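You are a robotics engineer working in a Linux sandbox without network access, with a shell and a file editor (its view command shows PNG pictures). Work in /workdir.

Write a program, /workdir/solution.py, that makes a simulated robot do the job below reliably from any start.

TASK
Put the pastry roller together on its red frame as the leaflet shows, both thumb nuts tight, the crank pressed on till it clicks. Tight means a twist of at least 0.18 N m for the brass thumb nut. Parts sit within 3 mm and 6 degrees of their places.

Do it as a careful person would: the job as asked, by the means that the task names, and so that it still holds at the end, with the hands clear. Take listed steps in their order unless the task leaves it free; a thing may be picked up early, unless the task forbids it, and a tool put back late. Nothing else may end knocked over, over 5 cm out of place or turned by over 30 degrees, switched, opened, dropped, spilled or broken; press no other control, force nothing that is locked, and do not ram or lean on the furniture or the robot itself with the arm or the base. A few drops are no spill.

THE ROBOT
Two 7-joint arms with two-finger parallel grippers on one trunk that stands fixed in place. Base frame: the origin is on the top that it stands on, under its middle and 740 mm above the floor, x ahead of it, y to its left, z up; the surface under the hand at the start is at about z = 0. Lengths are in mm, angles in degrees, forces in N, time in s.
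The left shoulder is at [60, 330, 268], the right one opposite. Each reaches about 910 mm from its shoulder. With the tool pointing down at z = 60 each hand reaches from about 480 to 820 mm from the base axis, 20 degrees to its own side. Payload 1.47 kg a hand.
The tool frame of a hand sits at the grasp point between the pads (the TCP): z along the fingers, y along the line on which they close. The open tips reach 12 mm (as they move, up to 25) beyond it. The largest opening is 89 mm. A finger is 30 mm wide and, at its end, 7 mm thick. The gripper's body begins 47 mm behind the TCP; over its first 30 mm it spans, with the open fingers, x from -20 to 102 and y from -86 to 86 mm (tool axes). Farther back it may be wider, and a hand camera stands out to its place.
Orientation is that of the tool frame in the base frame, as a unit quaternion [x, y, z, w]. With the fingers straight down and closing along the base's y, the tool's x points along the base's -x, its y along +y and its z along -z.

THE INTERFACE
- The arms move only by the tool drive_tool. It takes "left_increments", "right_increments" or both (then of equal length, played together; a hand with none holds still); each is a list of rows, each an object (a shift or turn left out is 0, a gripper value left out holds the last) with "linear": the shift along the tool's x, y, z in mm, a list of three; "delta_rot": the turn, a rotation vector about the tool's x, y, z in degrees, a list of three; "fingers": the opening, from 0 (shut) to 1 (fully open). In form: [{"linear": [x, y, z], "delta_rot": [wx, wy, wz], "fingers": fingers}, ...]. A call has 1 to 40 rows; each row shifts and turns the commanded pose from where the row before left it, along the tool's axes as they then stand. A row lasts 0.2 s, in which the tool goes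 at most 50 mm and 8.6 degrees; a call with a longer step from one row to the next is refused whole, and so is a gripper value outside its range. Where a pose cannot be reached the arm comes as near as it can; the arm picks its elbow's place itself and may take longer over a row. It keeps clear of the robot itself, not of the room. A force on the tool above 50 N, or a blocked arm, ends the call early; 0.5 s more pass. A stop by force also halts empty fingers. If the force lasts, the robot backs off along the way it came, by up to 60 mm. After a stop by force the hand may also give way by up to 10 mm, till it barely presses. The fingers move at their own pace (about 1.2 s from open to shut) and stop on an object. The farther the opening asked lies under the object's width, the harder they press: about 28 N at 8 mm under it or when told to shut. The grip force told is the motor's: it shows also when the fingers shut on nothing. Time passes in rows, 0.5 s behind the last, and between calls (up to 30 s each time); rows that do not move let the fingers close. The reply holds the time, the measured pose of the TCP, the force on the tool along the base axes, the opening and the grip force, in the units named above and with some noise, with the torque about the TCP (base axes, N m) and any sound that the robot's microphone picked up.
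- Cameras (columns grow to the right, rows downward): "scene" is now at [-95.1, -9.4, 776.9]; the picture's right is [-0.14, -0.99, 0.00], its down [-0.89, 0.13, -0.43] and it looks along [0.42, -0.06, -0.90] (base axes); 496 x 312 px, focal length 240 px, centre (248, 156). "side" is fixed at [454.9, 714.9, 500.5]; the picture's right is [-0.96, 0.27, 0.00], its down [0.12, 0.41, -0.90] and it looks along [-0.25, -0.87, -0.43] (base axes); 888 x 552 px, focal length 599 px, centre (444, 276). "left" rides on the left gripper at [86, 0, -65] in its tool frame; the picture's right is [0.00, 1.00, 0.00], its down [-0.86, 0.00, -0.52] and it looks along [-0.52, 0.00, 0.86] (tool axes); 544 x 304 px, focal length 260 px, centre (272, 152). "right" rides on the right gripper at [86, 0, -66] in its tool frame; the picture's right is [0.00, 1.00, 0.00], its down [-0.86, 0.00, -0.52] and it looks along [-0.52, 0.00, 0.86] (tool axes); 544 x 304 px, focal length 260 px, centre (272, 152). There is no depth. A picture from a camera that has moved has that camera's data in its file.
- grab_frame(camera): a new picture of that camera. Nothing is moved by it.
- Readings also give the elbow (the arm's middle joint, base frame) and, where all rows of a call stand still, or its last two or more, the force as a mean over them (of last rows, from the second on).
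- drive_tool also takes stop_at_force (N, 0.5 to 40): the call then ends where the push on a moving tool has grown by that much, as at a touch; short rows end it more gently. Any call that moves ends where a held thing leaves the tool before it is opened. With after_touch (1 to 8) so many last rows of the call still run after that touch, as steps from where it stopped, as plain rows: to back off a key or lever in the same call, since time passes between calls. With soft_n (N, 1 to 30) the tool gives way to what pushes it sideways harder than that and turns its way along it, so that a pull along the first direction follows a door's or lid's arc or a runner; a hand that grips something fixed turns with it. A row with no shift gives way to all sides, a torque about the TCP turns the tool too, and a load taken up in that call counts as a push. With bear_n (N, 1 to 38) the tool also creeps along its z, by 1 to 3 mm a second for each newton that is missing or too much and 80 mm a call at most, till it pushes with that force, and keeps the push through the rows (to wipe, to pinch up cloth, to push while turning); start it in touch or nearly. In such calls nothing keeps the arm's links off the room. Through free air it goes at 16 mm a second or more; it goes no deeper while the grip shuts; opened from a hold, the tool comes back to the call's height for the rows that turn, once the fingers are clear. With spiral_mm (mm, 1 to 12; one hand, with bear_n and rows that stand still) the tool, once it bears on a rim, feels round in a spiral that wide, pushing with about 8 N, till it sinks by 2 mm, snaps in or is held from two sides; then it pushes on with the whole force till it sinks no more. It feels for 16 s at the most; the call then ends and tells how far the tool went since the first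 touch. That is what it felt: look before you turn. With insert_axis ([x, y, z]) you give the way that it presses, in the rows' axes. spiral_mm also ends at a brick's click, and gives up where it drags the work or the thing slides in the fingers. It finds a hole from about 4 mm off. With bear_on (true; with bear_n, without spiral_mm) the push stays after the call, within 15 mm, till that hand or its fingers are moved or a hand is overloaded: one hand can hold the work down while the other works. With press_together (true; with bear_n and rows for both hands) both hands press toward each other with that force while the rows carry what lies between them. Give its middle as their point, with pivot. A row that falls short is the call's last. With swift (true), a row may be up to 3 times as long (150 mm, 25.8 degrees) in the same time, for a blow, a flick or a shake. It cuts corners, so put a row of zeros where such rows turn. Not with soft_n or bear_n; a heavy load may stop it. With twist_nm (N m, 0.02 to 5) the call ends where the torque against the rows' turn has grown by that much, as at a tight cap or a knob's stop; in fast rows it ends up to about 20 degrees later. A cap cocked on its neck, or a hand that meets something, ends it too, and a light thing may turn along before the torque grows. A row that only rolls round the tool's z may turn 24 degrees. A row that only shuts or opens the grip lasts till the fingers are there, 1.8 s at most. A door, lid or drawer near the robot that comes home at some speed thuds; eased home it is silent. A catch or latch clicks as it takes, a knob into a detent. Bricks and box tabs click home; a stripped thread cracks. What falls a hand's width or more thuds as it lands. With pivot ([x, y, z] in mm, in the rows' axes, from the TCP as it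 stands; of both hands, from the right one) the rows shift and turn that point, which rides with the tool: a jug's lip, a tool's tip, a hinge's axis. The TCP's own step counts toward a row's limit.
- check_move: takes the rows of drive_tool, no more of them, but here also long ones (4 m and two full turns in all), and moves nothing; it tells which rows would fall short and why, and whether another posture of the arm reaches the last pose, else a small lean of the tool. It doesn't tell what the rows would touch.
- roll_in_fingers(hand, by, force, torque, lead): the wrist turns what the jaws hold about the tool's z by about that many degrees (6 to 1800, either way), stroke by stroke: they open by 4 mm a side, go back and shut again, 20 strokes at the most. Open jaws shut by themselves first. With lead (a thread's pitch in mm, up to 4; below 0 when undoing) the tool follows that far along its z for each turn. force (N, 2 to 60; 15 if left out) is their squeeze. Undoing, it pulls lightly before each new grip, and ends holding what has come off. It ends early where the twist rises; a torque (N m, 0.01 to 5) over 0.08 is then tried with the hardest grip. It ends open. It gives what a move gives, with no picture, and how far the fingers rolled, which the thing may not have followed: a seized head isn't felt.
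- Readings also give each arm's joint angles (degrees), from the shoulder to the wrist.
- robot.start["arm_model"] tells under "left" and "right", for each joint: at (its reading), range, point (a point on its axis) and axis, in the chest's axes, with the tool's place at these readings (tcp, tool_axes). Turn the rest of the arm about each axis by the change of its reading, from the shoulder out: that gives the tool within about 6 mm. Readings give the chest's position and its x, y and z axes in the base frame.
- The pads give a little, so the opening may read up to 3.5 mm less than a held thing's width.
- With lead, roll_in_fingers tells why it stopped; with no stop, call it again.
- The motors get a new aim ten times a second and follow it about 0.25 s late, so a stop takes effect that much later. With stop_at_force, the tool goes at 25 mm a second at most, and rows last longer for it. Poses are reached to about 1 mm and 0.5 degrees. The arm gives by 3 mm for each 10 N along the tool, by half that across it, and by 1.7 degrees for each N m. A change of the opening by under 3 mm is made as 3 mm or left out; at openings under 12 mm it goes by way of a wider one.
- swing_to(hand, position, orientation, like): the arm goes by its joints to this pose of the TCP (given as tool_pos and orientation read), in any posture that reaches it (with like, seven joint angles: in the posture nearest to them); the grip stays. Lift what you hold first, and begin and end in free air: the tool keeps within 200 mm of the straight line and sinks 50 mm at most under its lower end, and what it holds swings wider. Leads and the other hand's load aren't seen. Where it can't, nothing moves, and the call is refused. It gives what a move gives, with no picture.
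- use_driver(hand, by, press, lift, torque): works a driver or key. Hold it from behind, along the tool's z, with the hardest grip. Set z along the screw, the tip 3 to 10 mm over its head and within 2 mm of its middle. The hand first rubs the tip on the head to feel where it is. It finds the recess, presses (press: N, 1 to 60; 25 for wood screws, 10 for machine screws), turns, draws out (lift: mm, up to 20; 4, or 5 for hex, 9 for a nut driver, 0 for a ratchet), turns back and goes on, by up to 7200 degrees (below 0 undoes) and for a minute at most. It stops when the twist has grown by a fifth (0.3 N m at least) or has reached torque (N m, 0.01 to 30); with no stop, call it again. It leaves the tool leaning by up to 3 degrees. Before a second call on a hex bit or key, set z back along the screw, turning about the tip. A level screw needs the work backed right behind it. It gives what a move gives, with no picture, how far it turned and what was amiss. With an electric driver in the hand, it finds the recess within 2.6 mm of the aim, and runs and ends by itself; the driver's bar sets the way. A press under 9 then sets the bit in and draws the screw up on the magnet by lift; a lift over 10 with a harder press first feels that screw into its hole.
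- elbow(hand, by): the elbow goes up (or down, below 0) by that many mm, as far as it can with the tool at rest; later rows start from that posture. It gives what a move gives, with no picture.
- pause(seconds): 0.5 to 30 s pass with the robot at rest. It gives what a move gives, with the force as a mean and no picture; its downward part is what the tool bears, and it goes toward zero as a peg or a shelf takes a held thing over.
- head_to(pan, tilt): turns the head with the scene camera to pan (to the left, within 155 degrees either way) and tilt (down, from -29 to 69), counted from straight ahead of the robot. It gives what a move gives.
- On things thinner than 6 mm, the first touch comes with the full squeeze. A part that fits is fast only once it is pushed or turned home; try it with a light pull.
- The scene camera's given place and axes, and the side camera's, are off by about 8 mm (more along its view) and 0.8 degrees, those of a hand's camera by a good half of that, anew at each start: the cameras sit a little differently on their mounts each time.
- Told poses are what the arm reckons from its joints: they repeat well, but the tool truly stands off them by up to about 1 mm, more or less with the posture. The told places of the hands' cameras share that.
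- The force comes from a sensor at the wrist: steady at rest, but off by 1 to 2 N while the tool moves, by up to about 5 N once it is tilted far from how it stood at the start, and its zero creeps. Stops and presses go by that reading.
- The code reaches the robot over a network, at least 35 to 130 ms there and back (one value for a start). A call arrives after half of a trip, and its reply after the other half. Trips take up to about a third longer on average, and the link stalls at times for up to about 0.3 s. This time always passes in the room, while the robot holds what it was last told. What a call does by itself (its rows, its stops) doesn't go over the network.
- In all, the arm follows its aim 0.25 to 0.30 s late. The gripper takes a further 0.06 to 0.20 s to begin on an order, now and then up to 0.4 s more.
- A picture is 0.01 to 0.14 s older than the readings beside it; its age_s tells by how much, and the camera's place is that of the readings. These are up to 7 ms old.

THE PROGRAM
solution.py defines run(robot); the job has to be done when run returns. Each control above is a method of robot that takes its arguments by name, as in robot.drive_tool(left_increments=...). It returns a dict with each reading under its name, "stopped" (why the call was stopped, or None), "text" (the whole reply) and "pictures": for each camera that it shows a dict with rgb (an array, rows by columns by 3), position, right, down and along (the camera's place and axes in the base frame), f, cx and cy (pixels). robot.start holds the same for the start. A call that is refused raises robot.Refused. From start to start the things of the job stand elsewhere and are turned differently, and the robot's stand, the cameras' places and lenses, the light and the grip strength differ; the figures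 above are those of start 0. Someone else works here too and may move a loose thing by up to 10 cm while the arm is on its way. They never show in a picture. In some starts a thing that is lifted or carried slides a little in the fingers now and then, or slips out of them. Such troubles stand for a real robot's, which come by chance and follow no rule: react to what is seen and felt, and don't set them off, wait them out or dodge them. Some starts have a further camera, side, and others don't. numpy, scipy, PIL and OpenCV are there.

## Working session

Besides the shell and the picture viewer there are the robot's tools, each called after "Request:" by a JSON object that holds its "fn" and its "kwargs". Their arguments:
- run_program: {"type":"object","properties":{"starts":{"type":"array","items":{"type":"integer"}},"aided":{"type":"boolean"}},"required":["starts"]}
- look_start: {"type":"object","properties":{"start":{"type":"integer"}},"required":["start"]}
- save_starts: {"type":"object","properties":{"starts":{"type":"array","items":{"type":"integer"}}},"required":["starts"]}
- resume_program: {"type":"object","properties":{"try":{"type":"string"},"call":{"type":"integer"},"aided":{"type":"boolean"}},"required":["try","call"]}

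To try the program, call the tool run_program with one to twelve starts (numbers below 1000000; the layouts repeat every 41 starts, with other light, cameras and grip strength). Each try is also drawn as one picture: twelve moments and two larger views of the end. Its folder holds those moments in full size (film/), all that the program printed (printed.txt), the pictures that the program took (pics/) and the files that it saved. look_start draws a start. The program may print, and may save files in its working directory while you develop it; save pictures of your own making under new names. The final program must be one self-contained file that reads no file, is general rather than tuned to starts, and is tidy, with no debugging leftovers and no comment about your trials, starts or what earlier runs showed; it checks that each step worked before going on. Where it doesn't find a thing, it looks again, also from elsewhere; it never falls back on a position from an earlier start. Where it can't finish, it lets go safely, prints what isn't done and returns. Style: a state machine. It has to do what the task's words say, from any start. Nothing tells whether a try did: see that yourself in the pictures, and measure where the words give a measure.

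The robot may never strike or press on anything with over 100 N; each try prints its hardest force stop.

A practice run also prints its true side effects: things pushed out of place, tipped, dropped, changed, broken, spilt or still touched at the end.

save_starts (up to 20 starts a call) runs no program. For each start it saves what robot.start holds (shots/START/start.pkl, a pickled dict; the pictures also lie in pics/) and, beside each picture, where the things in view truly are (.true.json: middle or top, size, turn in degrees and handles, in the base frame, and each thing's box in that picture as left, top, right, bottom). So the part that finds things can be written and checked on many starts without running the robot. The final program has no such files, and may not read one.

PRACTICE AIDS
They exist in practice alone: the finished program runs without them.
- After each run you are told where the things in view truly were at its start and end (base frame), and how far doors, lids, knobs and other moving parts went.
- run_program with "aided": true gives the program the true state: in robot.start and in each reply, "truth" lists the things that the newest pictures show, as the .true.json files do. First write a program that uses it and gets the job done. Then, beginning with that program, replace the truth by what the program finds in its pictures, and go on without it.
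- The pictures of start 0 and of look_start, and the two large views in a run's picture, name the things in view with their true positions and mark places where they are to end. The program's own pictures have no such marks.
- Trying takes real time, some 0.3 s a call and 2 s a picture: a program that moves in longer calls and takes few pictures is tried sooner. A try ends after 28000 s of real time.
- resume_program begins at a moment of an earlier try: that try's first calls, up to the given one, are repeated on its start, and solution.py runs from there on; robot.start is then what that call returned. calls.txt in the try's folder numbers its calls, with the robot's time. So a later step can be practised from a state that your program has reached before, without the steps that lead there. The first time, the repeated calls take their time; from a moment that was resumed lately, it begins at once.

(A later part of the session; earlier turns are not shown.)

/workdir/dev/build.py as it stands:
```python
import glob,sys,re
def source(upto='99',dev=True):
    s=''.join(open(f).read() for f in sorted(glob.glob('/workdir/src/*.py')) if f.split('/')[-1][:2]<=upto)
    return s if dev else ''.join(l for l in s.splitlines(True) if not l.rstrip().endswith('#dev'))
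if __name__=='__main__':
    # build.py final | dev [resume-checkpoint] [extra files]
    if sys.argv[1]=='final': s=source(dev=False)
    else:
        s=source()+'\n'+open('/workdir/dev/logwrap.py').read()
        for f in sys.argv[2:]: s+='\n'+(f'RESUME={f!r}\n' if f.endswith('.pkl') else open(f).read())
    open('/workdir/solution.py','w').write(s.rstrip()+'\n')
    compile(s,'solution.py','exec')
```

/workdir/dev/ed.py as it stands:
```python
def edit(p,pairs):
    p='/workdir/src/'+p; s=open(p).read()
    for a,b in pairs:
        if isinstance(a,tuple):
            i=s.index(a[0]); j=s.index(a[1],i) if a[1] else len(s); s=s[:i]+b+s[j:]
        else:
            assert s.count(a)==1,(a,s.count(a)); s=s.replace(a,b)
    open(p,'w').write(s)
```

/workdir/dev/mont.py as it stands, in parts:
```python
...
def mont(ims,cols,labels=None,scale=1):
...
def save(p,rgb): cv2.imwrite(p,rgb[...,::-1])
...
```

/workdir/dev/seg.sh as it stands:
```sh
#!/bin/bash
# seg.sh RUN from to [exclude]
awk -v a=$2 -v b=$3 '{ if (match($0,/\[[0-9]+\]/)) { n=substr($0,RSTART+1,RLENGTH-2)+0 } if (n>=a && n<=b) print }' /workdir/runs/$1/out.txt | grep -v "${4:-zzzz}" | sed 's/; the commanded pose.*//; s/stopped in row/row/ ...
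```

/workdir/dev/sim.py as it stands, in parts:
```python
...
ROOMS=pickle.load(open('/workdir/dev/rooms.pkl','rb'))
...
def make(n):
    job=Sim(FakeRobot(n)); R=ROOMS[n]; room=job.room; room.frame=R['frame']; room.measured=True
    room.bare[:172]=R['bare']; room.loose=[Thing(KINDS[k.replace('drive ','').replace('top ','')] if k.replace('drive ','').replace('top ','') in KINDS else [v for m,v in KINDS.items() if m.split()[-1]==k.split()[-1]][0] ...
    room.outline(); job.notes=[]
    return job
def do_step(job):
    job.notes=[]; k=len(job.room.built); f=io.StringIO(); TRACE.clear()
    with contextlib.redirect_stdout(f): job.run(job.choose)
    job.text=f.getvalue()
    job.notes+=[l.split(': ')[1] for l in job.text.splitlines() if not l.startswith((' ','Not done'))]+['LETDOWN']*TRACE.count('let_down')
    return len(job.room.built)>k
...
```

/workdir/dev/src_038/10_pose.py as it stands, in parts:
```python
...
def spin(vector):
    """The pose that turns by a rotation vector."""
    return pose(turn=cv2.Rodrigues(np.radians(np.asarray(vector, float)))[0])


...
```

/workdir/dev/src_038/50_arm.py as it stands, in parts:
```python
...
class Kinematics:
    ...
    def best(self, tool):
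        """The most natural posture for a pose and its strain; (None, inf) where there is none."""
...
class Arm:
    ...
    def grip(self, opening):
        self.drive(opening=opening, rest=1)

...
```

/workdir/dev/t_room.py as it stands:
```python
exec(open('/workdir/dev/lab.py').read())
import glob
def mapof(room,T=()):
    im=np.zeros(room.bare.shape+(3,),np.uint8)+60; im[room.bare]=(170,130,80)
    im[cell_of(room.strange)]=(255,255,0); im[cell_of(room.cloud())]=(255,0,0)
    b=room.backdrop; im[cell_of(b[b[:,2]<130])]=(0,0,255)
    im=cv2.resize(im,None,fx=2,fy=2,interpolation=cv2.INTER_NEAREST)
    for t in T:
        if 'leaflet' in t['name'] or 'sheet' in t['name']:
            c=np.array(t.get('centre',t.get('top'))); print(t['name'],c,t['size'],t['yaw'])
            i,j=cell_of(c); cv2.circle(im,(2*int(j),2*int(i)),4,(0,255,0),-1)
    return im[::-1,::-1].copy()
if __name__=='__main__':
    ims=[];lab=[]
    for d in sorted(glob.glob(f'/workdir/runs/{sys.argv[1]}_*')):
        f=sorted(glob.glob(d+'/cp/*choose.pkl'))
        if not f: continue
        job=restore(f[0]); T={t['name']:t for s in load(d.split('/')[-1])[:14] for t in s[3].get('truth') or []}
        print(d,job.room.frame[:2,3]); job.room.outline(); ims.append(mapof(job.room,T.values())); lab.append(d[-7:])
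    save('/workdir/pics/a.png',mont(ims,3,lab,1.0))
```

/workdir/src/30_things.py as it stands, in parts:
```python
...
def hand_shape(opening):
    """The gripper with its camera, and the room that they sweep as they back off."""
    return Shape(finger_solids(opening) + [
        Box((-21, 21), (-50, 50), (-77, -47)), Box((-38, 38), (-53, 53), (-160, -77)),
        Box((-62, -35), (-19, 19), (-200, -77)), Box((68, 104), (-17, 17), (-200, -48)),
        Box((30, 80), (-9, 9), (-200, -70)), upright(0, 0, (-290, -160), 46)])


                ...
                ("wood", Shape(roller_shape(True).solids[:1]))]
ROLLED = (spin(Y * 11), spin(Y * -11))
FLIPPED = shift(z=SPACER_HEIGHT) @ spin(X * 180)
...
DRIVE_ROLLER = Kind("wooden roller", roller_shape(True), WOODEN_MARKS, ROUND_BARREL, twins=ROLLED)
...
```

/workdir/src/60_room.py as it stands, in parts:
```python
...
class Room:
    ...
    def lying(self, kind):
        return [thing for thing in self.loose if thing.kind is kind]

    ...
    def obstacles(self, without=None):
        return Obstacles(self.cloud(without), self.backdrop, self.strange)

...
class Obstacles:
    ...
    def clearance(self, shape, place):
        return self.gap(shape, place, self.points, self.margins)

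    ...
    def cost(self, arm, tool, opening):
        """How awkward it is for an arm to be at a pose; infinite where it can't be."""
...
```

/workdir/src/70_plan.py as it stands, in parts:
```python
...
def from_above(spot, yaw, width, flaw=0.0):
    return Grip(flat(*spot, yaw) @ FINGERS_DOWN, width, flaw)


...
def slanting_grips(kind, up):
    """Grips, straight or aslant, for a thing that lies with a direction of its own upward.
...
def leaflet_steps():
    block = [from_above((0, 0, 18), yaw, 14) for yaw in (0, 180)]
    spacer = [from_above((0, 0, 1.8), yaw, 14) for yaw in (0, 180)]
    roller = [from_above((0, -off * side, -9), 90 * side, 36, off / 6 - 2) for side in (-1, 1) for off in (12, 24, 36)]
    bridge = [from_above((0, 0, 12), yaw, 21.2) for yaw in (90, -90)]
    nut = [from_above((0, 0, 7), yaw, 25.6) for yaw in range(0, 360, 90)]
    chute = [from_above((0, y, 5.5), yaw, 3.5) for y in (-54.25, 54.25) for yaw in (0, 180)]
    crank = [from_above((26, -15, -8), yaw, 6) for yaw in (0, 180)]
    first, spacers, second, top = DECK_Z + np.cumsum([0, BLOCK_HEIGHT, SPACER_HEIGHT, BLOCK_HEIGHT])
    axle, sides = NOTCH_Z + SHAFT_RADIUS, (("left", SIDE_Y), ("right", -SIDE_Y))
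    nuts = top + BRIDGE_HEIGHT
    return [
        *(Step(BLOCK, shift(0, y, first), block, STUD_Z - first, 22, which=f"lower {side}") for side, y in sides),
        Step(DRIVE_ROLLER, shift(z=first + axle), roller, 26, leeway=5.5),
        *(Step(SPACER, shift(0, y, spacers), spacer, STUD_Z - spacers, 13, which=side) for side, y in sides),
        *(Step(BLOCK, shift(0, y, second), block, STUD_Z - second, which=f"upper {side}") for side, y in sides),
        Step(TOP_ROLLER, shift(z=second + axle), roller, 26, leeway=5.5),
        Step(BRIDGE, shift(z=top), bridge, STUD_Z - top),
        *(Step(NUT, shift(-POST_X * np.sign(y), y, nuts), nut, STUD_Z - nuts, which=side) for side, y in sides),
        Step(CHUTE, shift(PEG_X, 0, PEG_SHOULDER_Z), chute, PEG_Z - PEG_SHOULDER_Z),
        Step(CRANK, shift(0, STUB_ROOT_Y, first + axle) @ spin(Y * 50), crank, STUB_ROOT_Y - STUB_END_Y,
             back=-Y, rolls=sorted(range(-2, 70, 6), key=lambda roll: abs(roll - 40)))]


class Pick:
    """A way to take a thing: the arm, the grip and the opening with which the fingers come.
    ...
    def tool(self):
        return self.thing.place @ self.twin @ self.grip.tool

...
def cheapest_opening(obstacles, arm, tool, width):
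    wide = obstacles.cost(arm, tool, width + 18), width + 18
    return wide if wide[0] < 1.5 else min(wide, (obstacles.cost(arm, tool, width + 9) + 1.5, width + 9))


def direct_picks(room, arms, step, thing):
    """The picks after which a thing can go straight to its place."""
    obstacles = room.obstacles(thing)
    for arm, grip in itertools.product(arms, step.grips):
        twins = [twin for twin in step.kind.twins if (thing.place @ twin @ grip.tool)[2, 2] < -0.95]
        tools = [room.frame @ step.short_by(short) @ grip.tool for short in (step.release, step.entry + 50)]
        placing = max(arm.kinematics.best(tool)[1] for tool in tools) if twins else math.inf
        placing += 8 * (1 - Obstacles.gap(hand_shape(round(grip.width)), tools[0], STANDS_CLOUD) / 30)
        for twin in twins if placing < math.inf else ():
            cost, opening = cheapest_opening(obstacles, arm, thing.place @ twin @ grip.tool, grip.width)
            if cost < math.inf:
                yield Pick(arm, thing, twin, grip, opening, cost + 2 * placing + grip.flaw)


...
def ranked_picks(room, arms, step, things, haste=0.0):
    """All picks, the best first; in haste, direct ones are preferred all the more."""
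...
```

```bash
cd /workdir; cat > dev/t_c.py <<'E'
exec(open('/workdir/dev/sim.py').read().split("if __name__")[0])
exec(open('/workdir/dev/t_room.py').read().split("import glob")[1].split("if __name__")[0])
ims=[]
for n,upto in ((4,2),(27,4)):
    job=make(n); room=job.room
    for step in job.steps[:upto]: do_step(job)
    ims.append(mapof(room))
    for p in itertools.islice(ranked_picks(room,job.both,job.step,room.lying(job.step.kind)),5): print(p.direct,p.arm.hand,round(p.cost,1),p.tool[:3,3],p.tool[:3,2],p.opening,p.grip.flaw)
    do_step(job); print(job.text.split('Not done')[0]); print(job.notes)
save('/workdir/pics/a.png',mont(ims,2,['4','27'],1.0))
E
python3 dev/t_c.py; grep -h "try wooden" runs/*start4/out.txt;  grep -h "try .*spacer" runs/038_start109/out.txt
```

```text
  [0] try wooden roller False right 4.43 [ 345.7  -194.68   17.65] [-0.15  0.31 -0.94] 0 [-38.97 -22.5    0.  ]
  [0] travel right [ 423.55 -200.72  137.71] 330
  [0] try wooden roller True right 1.62 [ 311.06 -214.68   17.65] [-0.01  0.19 -0.98] 54 
  [0] travel right [ 314.73 -237.43  135.51] 130
  [0] travel right [340.07 -71.94 165.86] 225

['shove woo[-39. -23.]c4', 'Dr2']
False left 107.9 [ 212.67 -328.93   26.5 ] [-0.  0. -1.] 32.0 0.09367727163334734
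False left 113.9 [ 213.48 -330.41   27.55] [ 0.24 -0.44 -0.87] 64.49640743037105 2.183204470742271
False left 113.9 [ 213.48 -330.41   27.55] [ 0.24 -0.44 -0.87] 64.49640743037105 2.183204470742271
  [0] try right spacer False right 23.06 [ 212.67 -328.93    4.5 ] [-0.28  0.47 -0.84] 0 [ -0. -45.   0.]
  [0] travel right [ 248.41 -357.75  118.88] 330
  [0] try right spacer False right 16.35 [ 212.67 -368.93    4.5 ] [-0.24  0.44 -0.87] 73.5 
  [0] travel right [ 236.95 -413.58  118.48] 130
  [0] travel right [199.16 -91.46  92.55] 180
  [0] set down [ 0.  0. -2.] [0. 0. 0.]
  [0] try right spacer True right 1.73 [200.  -90.    4.5] [ 0. -0. -1.] 32 
  [0] travel right [200.  -90.  131.8] 130
  [0] travel right [ 340.22 -329.97  233.8 ] 225

['shove spa[ -0. -45.]c23', 'Sr16', 'Dr2']
  [109] try wooden roller False right 20.53 [ 355.24 -193.93   17.65] [-0.71 -0.03 -0.71] 44.31
  [131] try wooden roller True left 0.1 [380.   230.    17.65] [-0.1  -0.17 -0.98] 54
  [136] try left spacer True left 0.23 [163.75 -93.47   4.5 ] [ 0. -0. -1.] 32 
  [169] try right spacer False right 23.03 [ 212.67 -328.93    4.5 ] [-0.28  0.47 -0.84] 0 [ -0. -45.   0.]
  [187] try right spacer False right 17.79 [ 213.55 -355.73    4.5 ] [ 0.03  0.5  -0.87] 73.5 
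  [210] try right spacer True right 1.74 [200.  -90.    4.5] [-0.  0. -1.] 32 
```

View /workdir/pics/a.png

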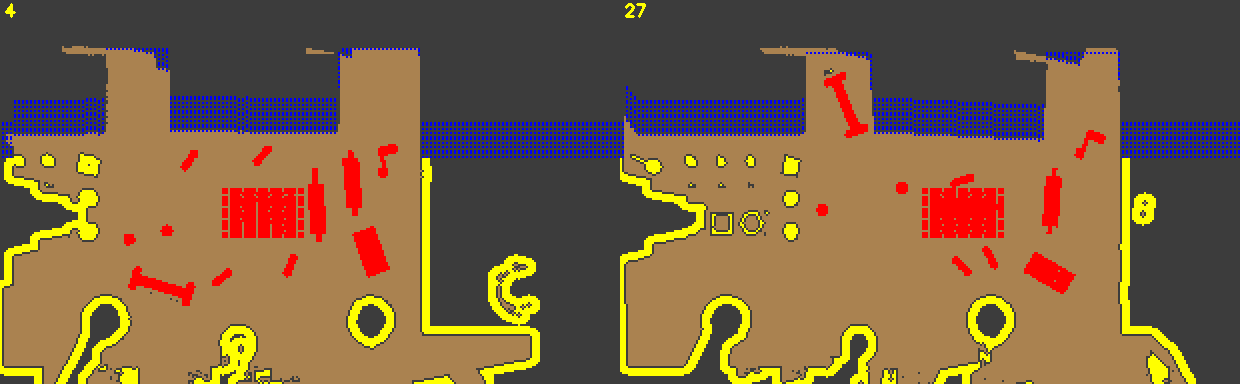

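```bash
cd /workdir; cat > dev/t_c.py <<'E'
exec(open('/workdir/dev/sim.py').read().split("if __name__")[0])
job=make(4); room=job.room
for step in job.steps[:2]: do_step(job)
print(ROOMS[4]['run'],room.frame[:3,3])
th=room.lying(DRIVE_ROLLER)[0]; ob=room.obstacles(th); print(th.spot,th.place)
print([ (t.kind.name,t.spot) for t in room.loose])
for g in slanting_grips(DRIVE_ROLLER,tuple(np.round(th.place[2,:3],2))):
    t=th.place@g.tool
    print(round(g.width),round(g.flaw,1),t[:3,3],t[:3,2],t[:3,0],[round(float(ob.cost(a,t,g.width+9)),1) for a in job.both],[round(float(a.kinematics.best(t)[1]),1) for a in job.both],round(ob.clearance(hand_shape(round(g.width+9)),t),1))
E
python3 dev/t_c.py | cut -c1-200 | head -70; dev/seg.sh 026_start4 100 135 "sighting\|review" 170;  cat /tmp/sim0.txt /tmp/sim1.txt | grep -v "^[0-9] \|^1[0-9] "
```

```text
/workdir/runs/026_start4 [340.09 -59.94   0.  ]
[ 345.7  -194.68   17.65] [[  -0.05   -1.      0.    336.22]
 [   1.     -0.05    0.   -195.16]
 [  -0.      0.      1.     17.65]
 [   0.      0.      0.      1.  ]]
[('bearing block', array([163.28,  42.88,  15.  ])), ('bearing block', array([ 193.78, -127.83,   15.  ])), ('wooden roller', array([ 345.7 , -194.68,   17.65])), ('spacer', array([457.33, 122.89,   4
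35 0.2 [ 336.22 -195.16   32.82] [-0. -0. -1.] [ 1.    0.05 -0.  ] [inf, inf] [0.0, 0.4] -13.6
35 0.4 [ 337.21 -195.11   35.58] [ 0.26  0.01 -0.97] [0.96 0.05 0.26] [inf, inf] [0.1, 3.0] -13.7
35 0.3 [ 340.53 -194.94   35.41] [-0.26 -0.01 -0.97] [ 0.96  0.05 -0.26] [inf, inf] [0.0, 0.0] -13.3
35 0.8 [ 332.97 -195.33   32.12] [ 0.5   0.03 -0.87] [0.86 0.04 0.5 ] [inf, inf] [0.3, inf] -9.3
35 1.1 [ 345.37 -194.7    36.79] [-0.5  -0.03 -0.87] [ 0.86  0.04 -0.5 ] [inf, inf] [0.1, 0.0] -12.2
35 1.3 [ 331.11 -195.43   29.86] [ 0.61  0.03 -0.79] [0.79 0.04 0.62] [inf, inf] [0.4, inf] -3.5
35 2.0 [ 348.05 -194.56   37.  ] [-0.61 -0.03 -0.79] [ 0.79  0.04 -0.62] [inf, inf] [0.1, 0.0] -8.3
35 1.7 [ 333.29 -195.32   29.16] [ 0.71  0.04 -0.71] [0.71 0.04 0.71] [inf, inf] [0.6, inf] -5.9
35 8.3 [ 358.17 -194.04   36.17] [-0.71 -0.04 -0.71] [ 0.71  0.04 -0.71] [inf, inf] [1.0, 0.0] 1.6
35 2.1 [ 332.78 -195.34   28.49] [ 0.77  0.04 -0.64] [0.64 0.03 0.77] [inf, inf] [0.8, inf] -10.1
35 2.6 [ 331.74 -195.39   29.24] [ 0.82  0.04 -0.57] [0.57 0.03 0.82] [inf, inf] [1.0, inf] -10.7
35 3.1 [ 333.8  -195.29   32.96] [ 0.86  0.04 -0.5 ] [0.5  0.03 0.87] [inf, inf] [1.2, inf] -10.8
35 0.2 [ 336.22 -195.16   32.82] [-0. -0. -1.] [-1.   -0.05  0.  ] [inf, inf] [0.0, 1.6] -13.6
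35 0.3 [ 340.53 -194.94   35.41] [-0.26 -0.01 -0.97] [-0.96 -0.05  0.26] [inf, inf] [0.0, 2.5] -13.3
35 0.4 [ 337.21 -195.11   35.58] [ 0.26  0.01 -0.97] [-0.96 -0.05 -0.26] [inf, inf] [0.1, 3.0] -13.7
35 1.1 [ 345.37 -194.7    36.79] [-0.5  -0.03 -0.87] [-0.86 -0.04  0.5 ] [inf, inf] [0.2, 2.8] -12.2
35 0.8 [ 332.97 -195.33   32.12] [ 0.5   0.03 -0.87] [-0.86 -0.04 -0.5 ] [inf, inf] [0.3, inf] -9.3
35 2.0 [ 348.05 -194.56   37.  ] [-0.61 -0.03 -0.79] [-0.79 -0.04  0.62] [inf, inf] [0.3, 3.0] -8.3
35 1.3 [ 331.11 -195.43   29.86] [ 0.61  0.03 -0.79] [-0.79 -0.04 -0.62] [inf, inf] [0.4, inf] -3.5
35 3.0 [ 350.4  -194.44   36.88] [-0.71 -0.04 -0.71] [-0.71 -0.04  0.71] [inf, inf] [0.8, 3.1] -3.6
35 4.9 [ 330.46 -195.46   35.46] [ 0.71  0.04 -0.71] [-0.71 -0.04 -0.71] [inf, inf] [0.5, inf] -3.1
35 3.6 [ 352.07 -194.35   36.61] [-0.77 -0.04 -0.64] [-0.64 -0.03  0.77] [inf, inf] [2.3, 3.2] -1.3
35 4.3 [ 353.7  -194.27   36.2 ] [-0.82 -0.04 -0.57] [-0.57 -0.03  0.82] [inf, inf] [inf, 3.2] -0.3
35 5.0 [ 355.29 -194.19   35.65] [-0.86 -0.04 -0.5 ] [-0.5  -0.03  0.87] [inf, inf] [inf, 3.3] -6.2
35 0.3 [ 336.8  -195.13   38.69] [ 0.26  0.01 -0.97] [0.96 0.05 0.26] [inf, inf] [0.1, 2.9] -13.5
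35 0.3 [ 341.42 -194.9    37.13] [-0.26 -0.01 -0.97] [ 0.96  0.05 -0.26] [inf, inf] [0.0, 0.0] -13.6
35 0.8 [ 333.86 -195.29   33.79] [ 0.5   0.03 -0.87] [0.86 0.04 0.5 ] [inf, inf] [0.3, inf] -9.1
35 0.8 [ 343.77 -194.78   30.79] [-0.5  -0.03 -0.87] [ 0.86  0.04 -0.5 ] [inf, inf] [0.1, 0.0] -13.4
35 1.4 [ 331.64 -195.4    33.31] [ 0.61  0.03 -0.79] [0.79 0.04 0.62] [inf, inf] [0.4, inf] -4.1
35 2.1 [ 354.96 -194.2    29.74] [-0.61 -0.03 -0.79] [ 0.79  0.04 -0.62] [inf, inf] [0.2, 0.0] -4.0
35 1.9 [ 334.01 -195.28   36.88] [ 0.71  0.04 -0.71] [0.71 0.04 0.71] [inf, inf] [0.5, inf] -2.1
35 8.7 [ 358.19 -194.04   31.22] [-0.71 -0.04 -0.71] [ 0.71  0.04 -0.71] [inf, inf] [1.0, 0.0] -0.3
35 2.2 [ 332.35 -195.36   36.61] [ 0.77  0.04 -0.64] [0.64 0.03 0.77] [inf, inf] [0.7, inf] -4.3
35 2.7 [ 330.72 -195.45   36.2 ] [ 0.82  0.04 -0.57] [0.57 0.03 0.82] [inf, inf] [0.9, inf] -5.8
35 3.3 [ 329.13 -195.53   35.65] [ 0.86  0.04 -0.5 ] [0.5  0.03 0.87] [inf, inf] [1.1, inf] -9.2
35 0.3 [ 341.42 -194.9    37.13] [-0.26 -0.01 -0.97] [-0.96 -0.05  0.26] [inf, inf] [0.0, 2.5] -13.6
35 0.3 [ 336.8  -195.13   38.69] [ 0.26  0.01 -0.97] [-0.96 -0.05 -0.26] [inf, inf] [0.1, 2.9] -13.5
35 0.8 [ 343.77 -194.78   30.79] [-0.5  -0.03 -0.87] [-0.86 -0.04  0.5 ] [inf, inf] [0.3, 2.8] -13.4
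35 0.8 [ 333.86 -195.29   33.79] [ 0.5   0.03 -0.87] [-0.86 -0.04 -0.5 ] [inf, inf] [0.3, inf] -9.1
35 1.3 [ 345.51 -194.69   29.74] [-0.61 -0.03 -0.79] [-0.79 -0.04  0.62] [inf, inf] [0.3, 3.0] -10.2
35 1.4 [ 331.64 -195.4    33.31] [ 0.61  0.03 -0.79] [-0.79 -0.04 -0.62] [inf, inf] [0.4, inf] -4.1
35 1.8 [ 342.66 -194.83   32.63] [-0.71 -0.04 -0.71] [-0.71 -0.04  0.71] [inf, inf] [0.6, 3.1] -8.9
35 2.9 [ 330.48 -195.46   40.41] [ 0.71  0.04 -0.71] [-0.71 -0.04 -0.71] [inf, inf] [0.5, inf] 0.4
35 2.1 [ 343.93 -194.77   32.01] [-0.77 -0.04 -0.64] [-0.64 -0.03  0.77] [inf, inf] [1.6, 3.2] -6.2
35 11.5 [ 324.7  -195.75   43.04] [ 0.77  0.04 -0.64] [-0.64 -0.03 -0.77] [inf, inf] [0.6, inf] 0.4
35 2.6 [ 345.15 -194.71   31.29] [-0.82 -0.04 -0.57] [-0.57 -0.03  0.82] [inf, inf] [inf, 3.2] -4.4
35 3.3 [ 347.63 -194.58   38.15] [-0.86 -0.04 -0.5 ] [-0.5  -0.03  0.87] [inf, inf] [inf, 3.3] -0.3
35 0.4 [ 331.9  -195.39   35.41] [ 0.26  0.01 -0.97] [0.96 0.05 0.26] [inf, inf] [0.1, 3.1] -13.4
35 0.3 [ 341.01 -194.92   34.03] [-0.26 -0.01 -0.97] [ 0.96  0.05 -0.26] [inf, inf] [0.0, 0.0] -14.0
35 2.0 [ 327.06 -195.63   36.79] [ 0.5   0.03 -0.87] [0.86 0.04 0.5 ] [inf, inf] [0.3, inf] -4.7
35 0.8 [ 344.66 -194.73   29.89] [-0.5  -0.03 -0.87] [ 0.86  0.04 -0.5 ] [inf, inf] [0.1, 0.0] -12.2
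35 3.5 [ 324.38 -195.77   37.  ] [ 0.61  0.03 -0.79] [0.79 0.04 0.62] [inf, inf] [0.4, inf] 0.7
35 4.7 [ 317.79 -196.11   32.63] [ 0.71  0.04 -0.71] [0.71 0.04 0.71] [inf, inf] [0.6, inf] -4.8
35 5.3 [ 316.52 -196.17   32.01] [ 0.77  0.04 -0.64] [0.64 0.03 0.77] [inf, inf] [0.7, inf] -6.9
35 5.9 [ 315.3  -196.24   31.29] [ 0.82  0.04 -0.57] [0.57 0.03 0.82] [inf, inf] [0.9, inf] -9.3
35 6.6 [ 314.15 -196.3    30.46] [ 0.86  0.04 -0.5 ] [0.5  0.03 0.87] [inf, inf] [1.3, inf] -8.8
35 0.3 [ 341.01 -194.92   34.03] [-0.26 -0.01 -0.97] [-0.96 -0.05  0.26] [inf, inf] [0.0, 2.5] -14.0
35 0.4 [ 331.9  -195.39   35.41] [ 0.26  0.01 -0.97] [-0.96 -0.05 -0.26] [inf, inf] [0.1, 3.1] -13.4
35 0.8 [ 344.66 -194.73   29.89] [-0.5  -0.03 -0.87] [-0.86 -0.04  0.5 ] [inf, inf] [0.3, 2.8] -12.2
35 2.0 [ 327.06 -195.63   36.79] [ 0.5   0.03 -0.87] [-0.86 -0.04 -0.5 ] [inf, inf] [0.3, inf] -4.7
35 1.3 [ 346.05 -194.66   29.74] [-0.61 -0.03 -0.79] [-0.79 -0.04  0.62] [inf, inf] [0.3, 3.0] -9.7
35 3.5 [ 324.38 -195.77   37.  ] [ 0.61  0.03 -0.79] [-0.79 -0.04 -0.62] [inf, inf] [0.4, inf] 0.7
35 1.7 [ 343.38 -194.8    29.16] [-0.71 -0.04 -0.71] [-0.71 -0.04  0.71] [inf, inf] [0.7, 3.1] -8.3
35 6.9 [ 322.03 -195.89   36.88] [ 0.71  0.04 -0.71] [-0.71 -0.04 -0.71] [inf, inf] [0.5, inf] -0.7
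 [100] inspect [ 0.29 0.19 -0.32 0.56 0.16 -0.58] [0.91 0.72 0.76]
[100] t=150 == choose (wooden roller)
wooden roller: no hand can get at it
[100] t=150 == recover (wooden roller)
[101] t=156 == choose (wooden roller)
[101] t=156 == find (wooden roller)
 [102] travel right [ 345.7 -178.98 216. ] 267
 [106] travel right [ 361.4 -194.68 216. ] 216
[109] t=167 == choose (wooden roller)
 [109] try wooden roller False right 20.53 [ 355.24 -193.93 17.65] [-0.71 -0.03 -0.71] 44.31
 [110] travel right [ 437.64 -190.08 114.61] 216
[111] t=172 == approach (wooden roller)
 [112] confirm wooden roller [ 347.06 -194.27 17.45] [-8.18 -0.34 -0.2 -0. 0. 0.36] [0.78 0.84 0.55 1. 0.5 0.85]
 [114] confirm wooden roller [ 345.36 -194.31 17.79] [-1.7 -0.04 0.14 0. -0. 0.08] [0.76 0.9 0.4 1. 0.43 0.76]
 [116] at grasp [0.31 0.6 1.19] [-0.2 0.5 0.9]
[116] t=178 == grasp (wooden roller)
 [119] gripped 35.3 [-0.2 0.7 1.6] [ 0.65 0.64 0.2 0. -0. -0.73] [0.76 0.51 0.67]
 [119] aside [0. 0. 0.]
 [122] load 35.3 [0.32 0. 0.42 0. 0.63 0. ] [0.76 0.83 0.47 0.79]
[122] t=183 == set_down (wooden roller)
 [123] travel right [386.31 225.66 106.49] 280
 [126] load 35.3 [0.25 0. 0.27 0. 0.45 0. ] [0.73 0.8 0.46 0.69]
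 [128] set down [-1.11 -0.56 -1.79] [0.7 1. 2.6]
[131] t=197 == choose (wooden roller)
 [131] try wooden roller True left 0.1 [380. 230. 17.65] [-0.1 -0.17 -0.98] 54
 [132] travel right [ 300. -700. 330.] 130
    ok   10 chute [  13. -145.] 45 Sr14 find Sr16 Dr1 LETDOWN
20 [290. -59.] 53s  | spa Sl13 Dl2 | bea Sl13 Dl2 | chu Sr15 Dr0
22 [ 341. -260.] 64s  | bea Sr13 Dr0 | bea Sr14 Dr1
    ok   11 upper right bearing block [ -18. -147.] 102 Sr13 find Sr15 Dr2 LETDOWN
```

```bash
cd /workdir; cat > /tmp/e.py <<'E'
exec(open('/workdir/dev/ed.py').read())
edit('30_things.py',[("ROLLED = (spin(Y * 11), spin(Y * -11))","ROLLED = [spin(Y * angle) for angle in (11, -11, 17, -17)]")])
edit('70_plan.py',[("""    roller = [from_above((0, -off * side, -9), 90 * side, 36, off / 6 - 2) for side in (-1, 1) for off in (12, 24, 36)]
""","""    roller = [from_above((0, -off * side, -depth), 90 * side, 36, off / 6 + 7 - depth)
              for side, off, depth in itertools.product((-1, 1), (12, 24, 36), (9, 5))]
""")])
E
python3 /tmp/e.py; cat > dev/t_c.py <<'E'
exec(open('/workdir/dev/sim.py').read().split("if __name__")[0])
for n,upto in ((4,2),(0,2),(0,7)):
    job=make(n); room=job.room
    for step in job.steps[:upto]: do_step(job)
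    t0=time.time()
    for p in itertools.islice(ranked_picks(room,job.both,job.step,room.lying(job.step.kind)),5): print(p.direct,p.arm.hand,round(p.cost,1),p.tool[:3,3],p.tool[:3,2],p.opening,p.grip.flaw)
    print(time.time()-t0)
    do_step(job); print(job.text.split('Not done')[0]); print(job.notes)
E
python3 dev/t_c.py;  cat /tmp/sim0.txt /tmp/sim1.txt | grep -v "^[0-9] \|^1[0-9] "
```

```text
True right 3.8 [ 348.43 -198.95   32.05] [-0.01  0.29 -0.96] 54 0.0
True left 5.0 [ 348.43 -198.95   32.05] [-0.01  0.29 -0.96] 54 0.0
True left 5.6 [ 324.46 -200.18   32.05] [-0.01  0.29 -0.96] 54 0.0
True right 5.1 [ 324.46 -200.18   32.05] [-0.01  0.29 -0.96] 54 0.0
True right 5.7 [ 360.41 -198.33   32.05] [-0.01  0.29 -0.96] 54 2.0
2.426605224609375
  [0] try wooden roller True right 3.82 [ 345.7  -194.68   17.65] [-0.01  0.29 -0.96] 54 
  [0] travel right [ 350.   -229.61  132.47] 330
  [0] travel right [340.07 -71.94 165.86] 225

['Dr4']
True right 1.5 [ 322.84 -210.66   32.05] [-0.06  0.29 -0.96] 54 0.0
True right 2.5 [ 299.29 -215.27   32.05] [-0.06  0.29 -0.96] 54 0.0
True right 3.2 [ 334.62 -208.36   32.05] [-0.06  0.29 -0.96] 54 2.0
True right 3.2 [ 322.55 -209.16   32.44] [-0.04  0.19 -0.98] 54 0.0
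True left 2.4 [ 322.84 -210.66   32.05] [-0.06  0.29 -0.96] 54 0.0
2.6358706951141357
  [0] try wooden roller True right 1.49 [ 319.54 -206.82   17.65] [-0.06  0.29 -0.96] 54 
  [0] travel right [ 328.74 -240.79  132.47] 280
  [0] travel right [289.73 -71.87 165.86] 225

['Dr1']
True right 0.2 [ 373.47 -295.27   32.44] [-0.03  0.19 -0.98] 54 0.0
True right 0.2 [ 373.68 -296.79   32.05] [-0.04  0.29 -0.96] 54 0.0
True right 0.2 [ 372.67 -289.58   32.44] [ 0.03 -0.19 -0.98] 54 0.0
True right 0.2 [ 372.46 -288.07   32.05] [ 0.04 -0.29 -0.96] 54 0.0
True right 0.3 [ 373.07 -292.43   32.71] [ 0.  0. -1.] 54 0.0
2.452253580093384
  [0] try white roller True right 0.17 [ 361.19 -294.09   17.65] [-0.03  0.19 -0.98] 54 
  [0] travel right [ 376.26 -315.11  135.51] 250
  [0] travel right [289.76 -47.87 204.86] 130

['Dr0']
    ok   10 chute [  13. -145.] 45 Sr14 find Sr16 Dr1 LETDOWN
20 [290. -59.] 53s  | spa Sl13 Dl2 | bea Sl13 Dl2 | chu Sr15 Dr0
22 [ 341. -260.] 64s  | bea Sr13 Dr0 | bea Sr14 Dr1
24 [290. -10.] 54s  | bea Sr13 Dr0 | bea Sl13 Dl2 | bea Sl13 Dl3
    ok   11 upper right bearing block [ -18. -147.] 102 Sr13 find Sr15 Dr2 LETDOWN
    ok   21 chute [   6. -139.] 73 Dr4 find Dl8 cant reach LETDOWN
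21 [340. -60.] 157s  | spa Sl14 Dl2 | chu Sr16 aside[47. 17.] Dr0
23 [290. -60.] 55s  | spa Sl14 aside[20.  0.] Dl1
```

```bash
cd /workdir; cat > /tmp/e.py <<'E'
exec(open('/workdir/dev/ed.py').read())
edit('70_plan.py',[("""    roller = [from_above((0, -off * side, -depth), 90 * side, 36, off / 6 + 7 - depth)
              for side, off, depth in itertools.product((-1, 1), (12, 24, 36), (9, 5))]
""","""    roller = [from_above((0, -off * side, -9), 90 * side, 36, off / 6 - 2) for side in (-1, 1) for off in (12, 24, 36)]
"""),
("""            cost, opening = cheapest_opening(obstacles, arm, thing.place @ twin @ grip.tool, grip.width)
            if cost < math.inf:
                yield Pick(arm, thing, twin, grip, opening, cost + 2 * placing + grip.flaw)
""","""            tool = thing.place @ twin @ grip.tool
            cost, opening = cheapest_opening(obstacles, arm, tool, grip.width)
            if cost < math.inf:
                yield Pick(arm, thing, twin, grip, opening, cost + 2 * placing + grip.flaw + 25 * (1 + tool[2, 2]))
""")])
E
python3 /tmp/e.py; python3 dev/t_c.py | grep try; sleep 420; cat /tmp/sim0.txt /tmp/sim1.txt | grep -v "^[0-9] \|^1[0-9] "
```

```text
  [0] try wooden roller True right 4.91 [ 345.7  -194.68   17.65] [-0.01  0.29 -0.96] 54 
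  [0] try wooden roller True right 2.58 [ 319.54 -206.82   17.65] [-0.06  0.29 -0.96] 54 
  [0] try white roller True right 0.3 [ 361.19 -294.09   17.65] [ 0.  0. -1.] 54 
    ok   10 chute [  13. -145.] 45 Sr14 find Sr16 Dr1 LETDOWN
20 [290. -59.] 53s  | spa Sl13 Dl2 | bea Sl13 Dl2 | chu Sr15 Dr0
22 [ 341. -260.] 64s  | bea Sr13 Dr0 | bea Sr14 Dr1
24 [290. -10.] 54s  | bea Sr13 Dr0 | bea Sl13 Dl2 | bea Sl13 Dl3
26 [ 340. -260.] 155s  | bea Sr13 aside[15. 26.] Dr1 | bea Sl14 Dl0 | bea Sr23 Dr1 | thu Sr15 Dr0 | chu Sr15 Dr3
28 [ 340. -160.] 43s  | chu Dr5 aside[ 5. -9.]
30 [290. -10.] 173s  | bea Sl13 aside[10.  0.] Dl1 | bea Sr16 Dr2 | chu Sr15 aside[10. 17.] Dr0
32 [340. -60.] 24s  | bea Sl12 Dl1
34 [290. -60.] 50s  | spa Sl14 Dl3 | spa Sl14 aside[ -5. -30.] Dl1 | bea Sl13 Dl0
36 [ 290. -110.] 42s  | bea Sr15 aside[-2. 10.] Dl0 | thu Sr12 Dr0 | chu Sr17 Dr0
38 [ 340. -260.] 31s  | bea Sr14 Dr0 | bea Sr19 Dr0 | chu Sr15 Dr3
    ok   11 upper right bearing block [ -18. -147.] 102 Sr13 find Sr15 Dr2 LETDOWN
    ok   21 chute [   6. -139.] 73 Dr4 find Dl8 cant reach LETDOWN
21 [340. -60.] 157s  | spa Sl14 Dl2 | chu Sr16 aside[47. 17.] Dr0
23 [290. -60.] 55s  | spa Sl14 aside[20.  0.] Dl1
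25 [290. -11.] 72s  | thu Sl13 Dl2
27 [ 340. -260.] 110s  | spa shove spa[ -0. -45.]c23 Sr16 Dr2 | bea Sr19 Dl0 | bea Sr21 Dr0 | bri Sr19 Dr0 | chu Sr14 Dr3
29 [ 340. -260.] 44s  | bea Sr15 Dr1 | thu Sr15 Dr1
31 [290. -10.] 60s  | bea Sl13 Dl2 | thu Sl14 aside[-15. -13.] Dl2 | cra Sr13 Dr2
33 [340. -61.] 55s  | bea Sl15 Dl1 | chu Dr4 aside[10.  0.]
35 [ 340. -110.] 27s  | chu Sr16 aside[20.  0.] Dr2
37 [ 340. -260.] 18s  | bea Sr13 Dr0
39 [ 340. -110.] 31s 
```

```bash
cd /workdir; python3 dev/build.py dev; cp -r src dev/src_039; (OMP_NUM_THREADS=1 nohup nice python3 dev/sim.py 'range(40)' 5 1 > /tmp/sim2.txt 2>&1 &)
```

```text
(no output)
```

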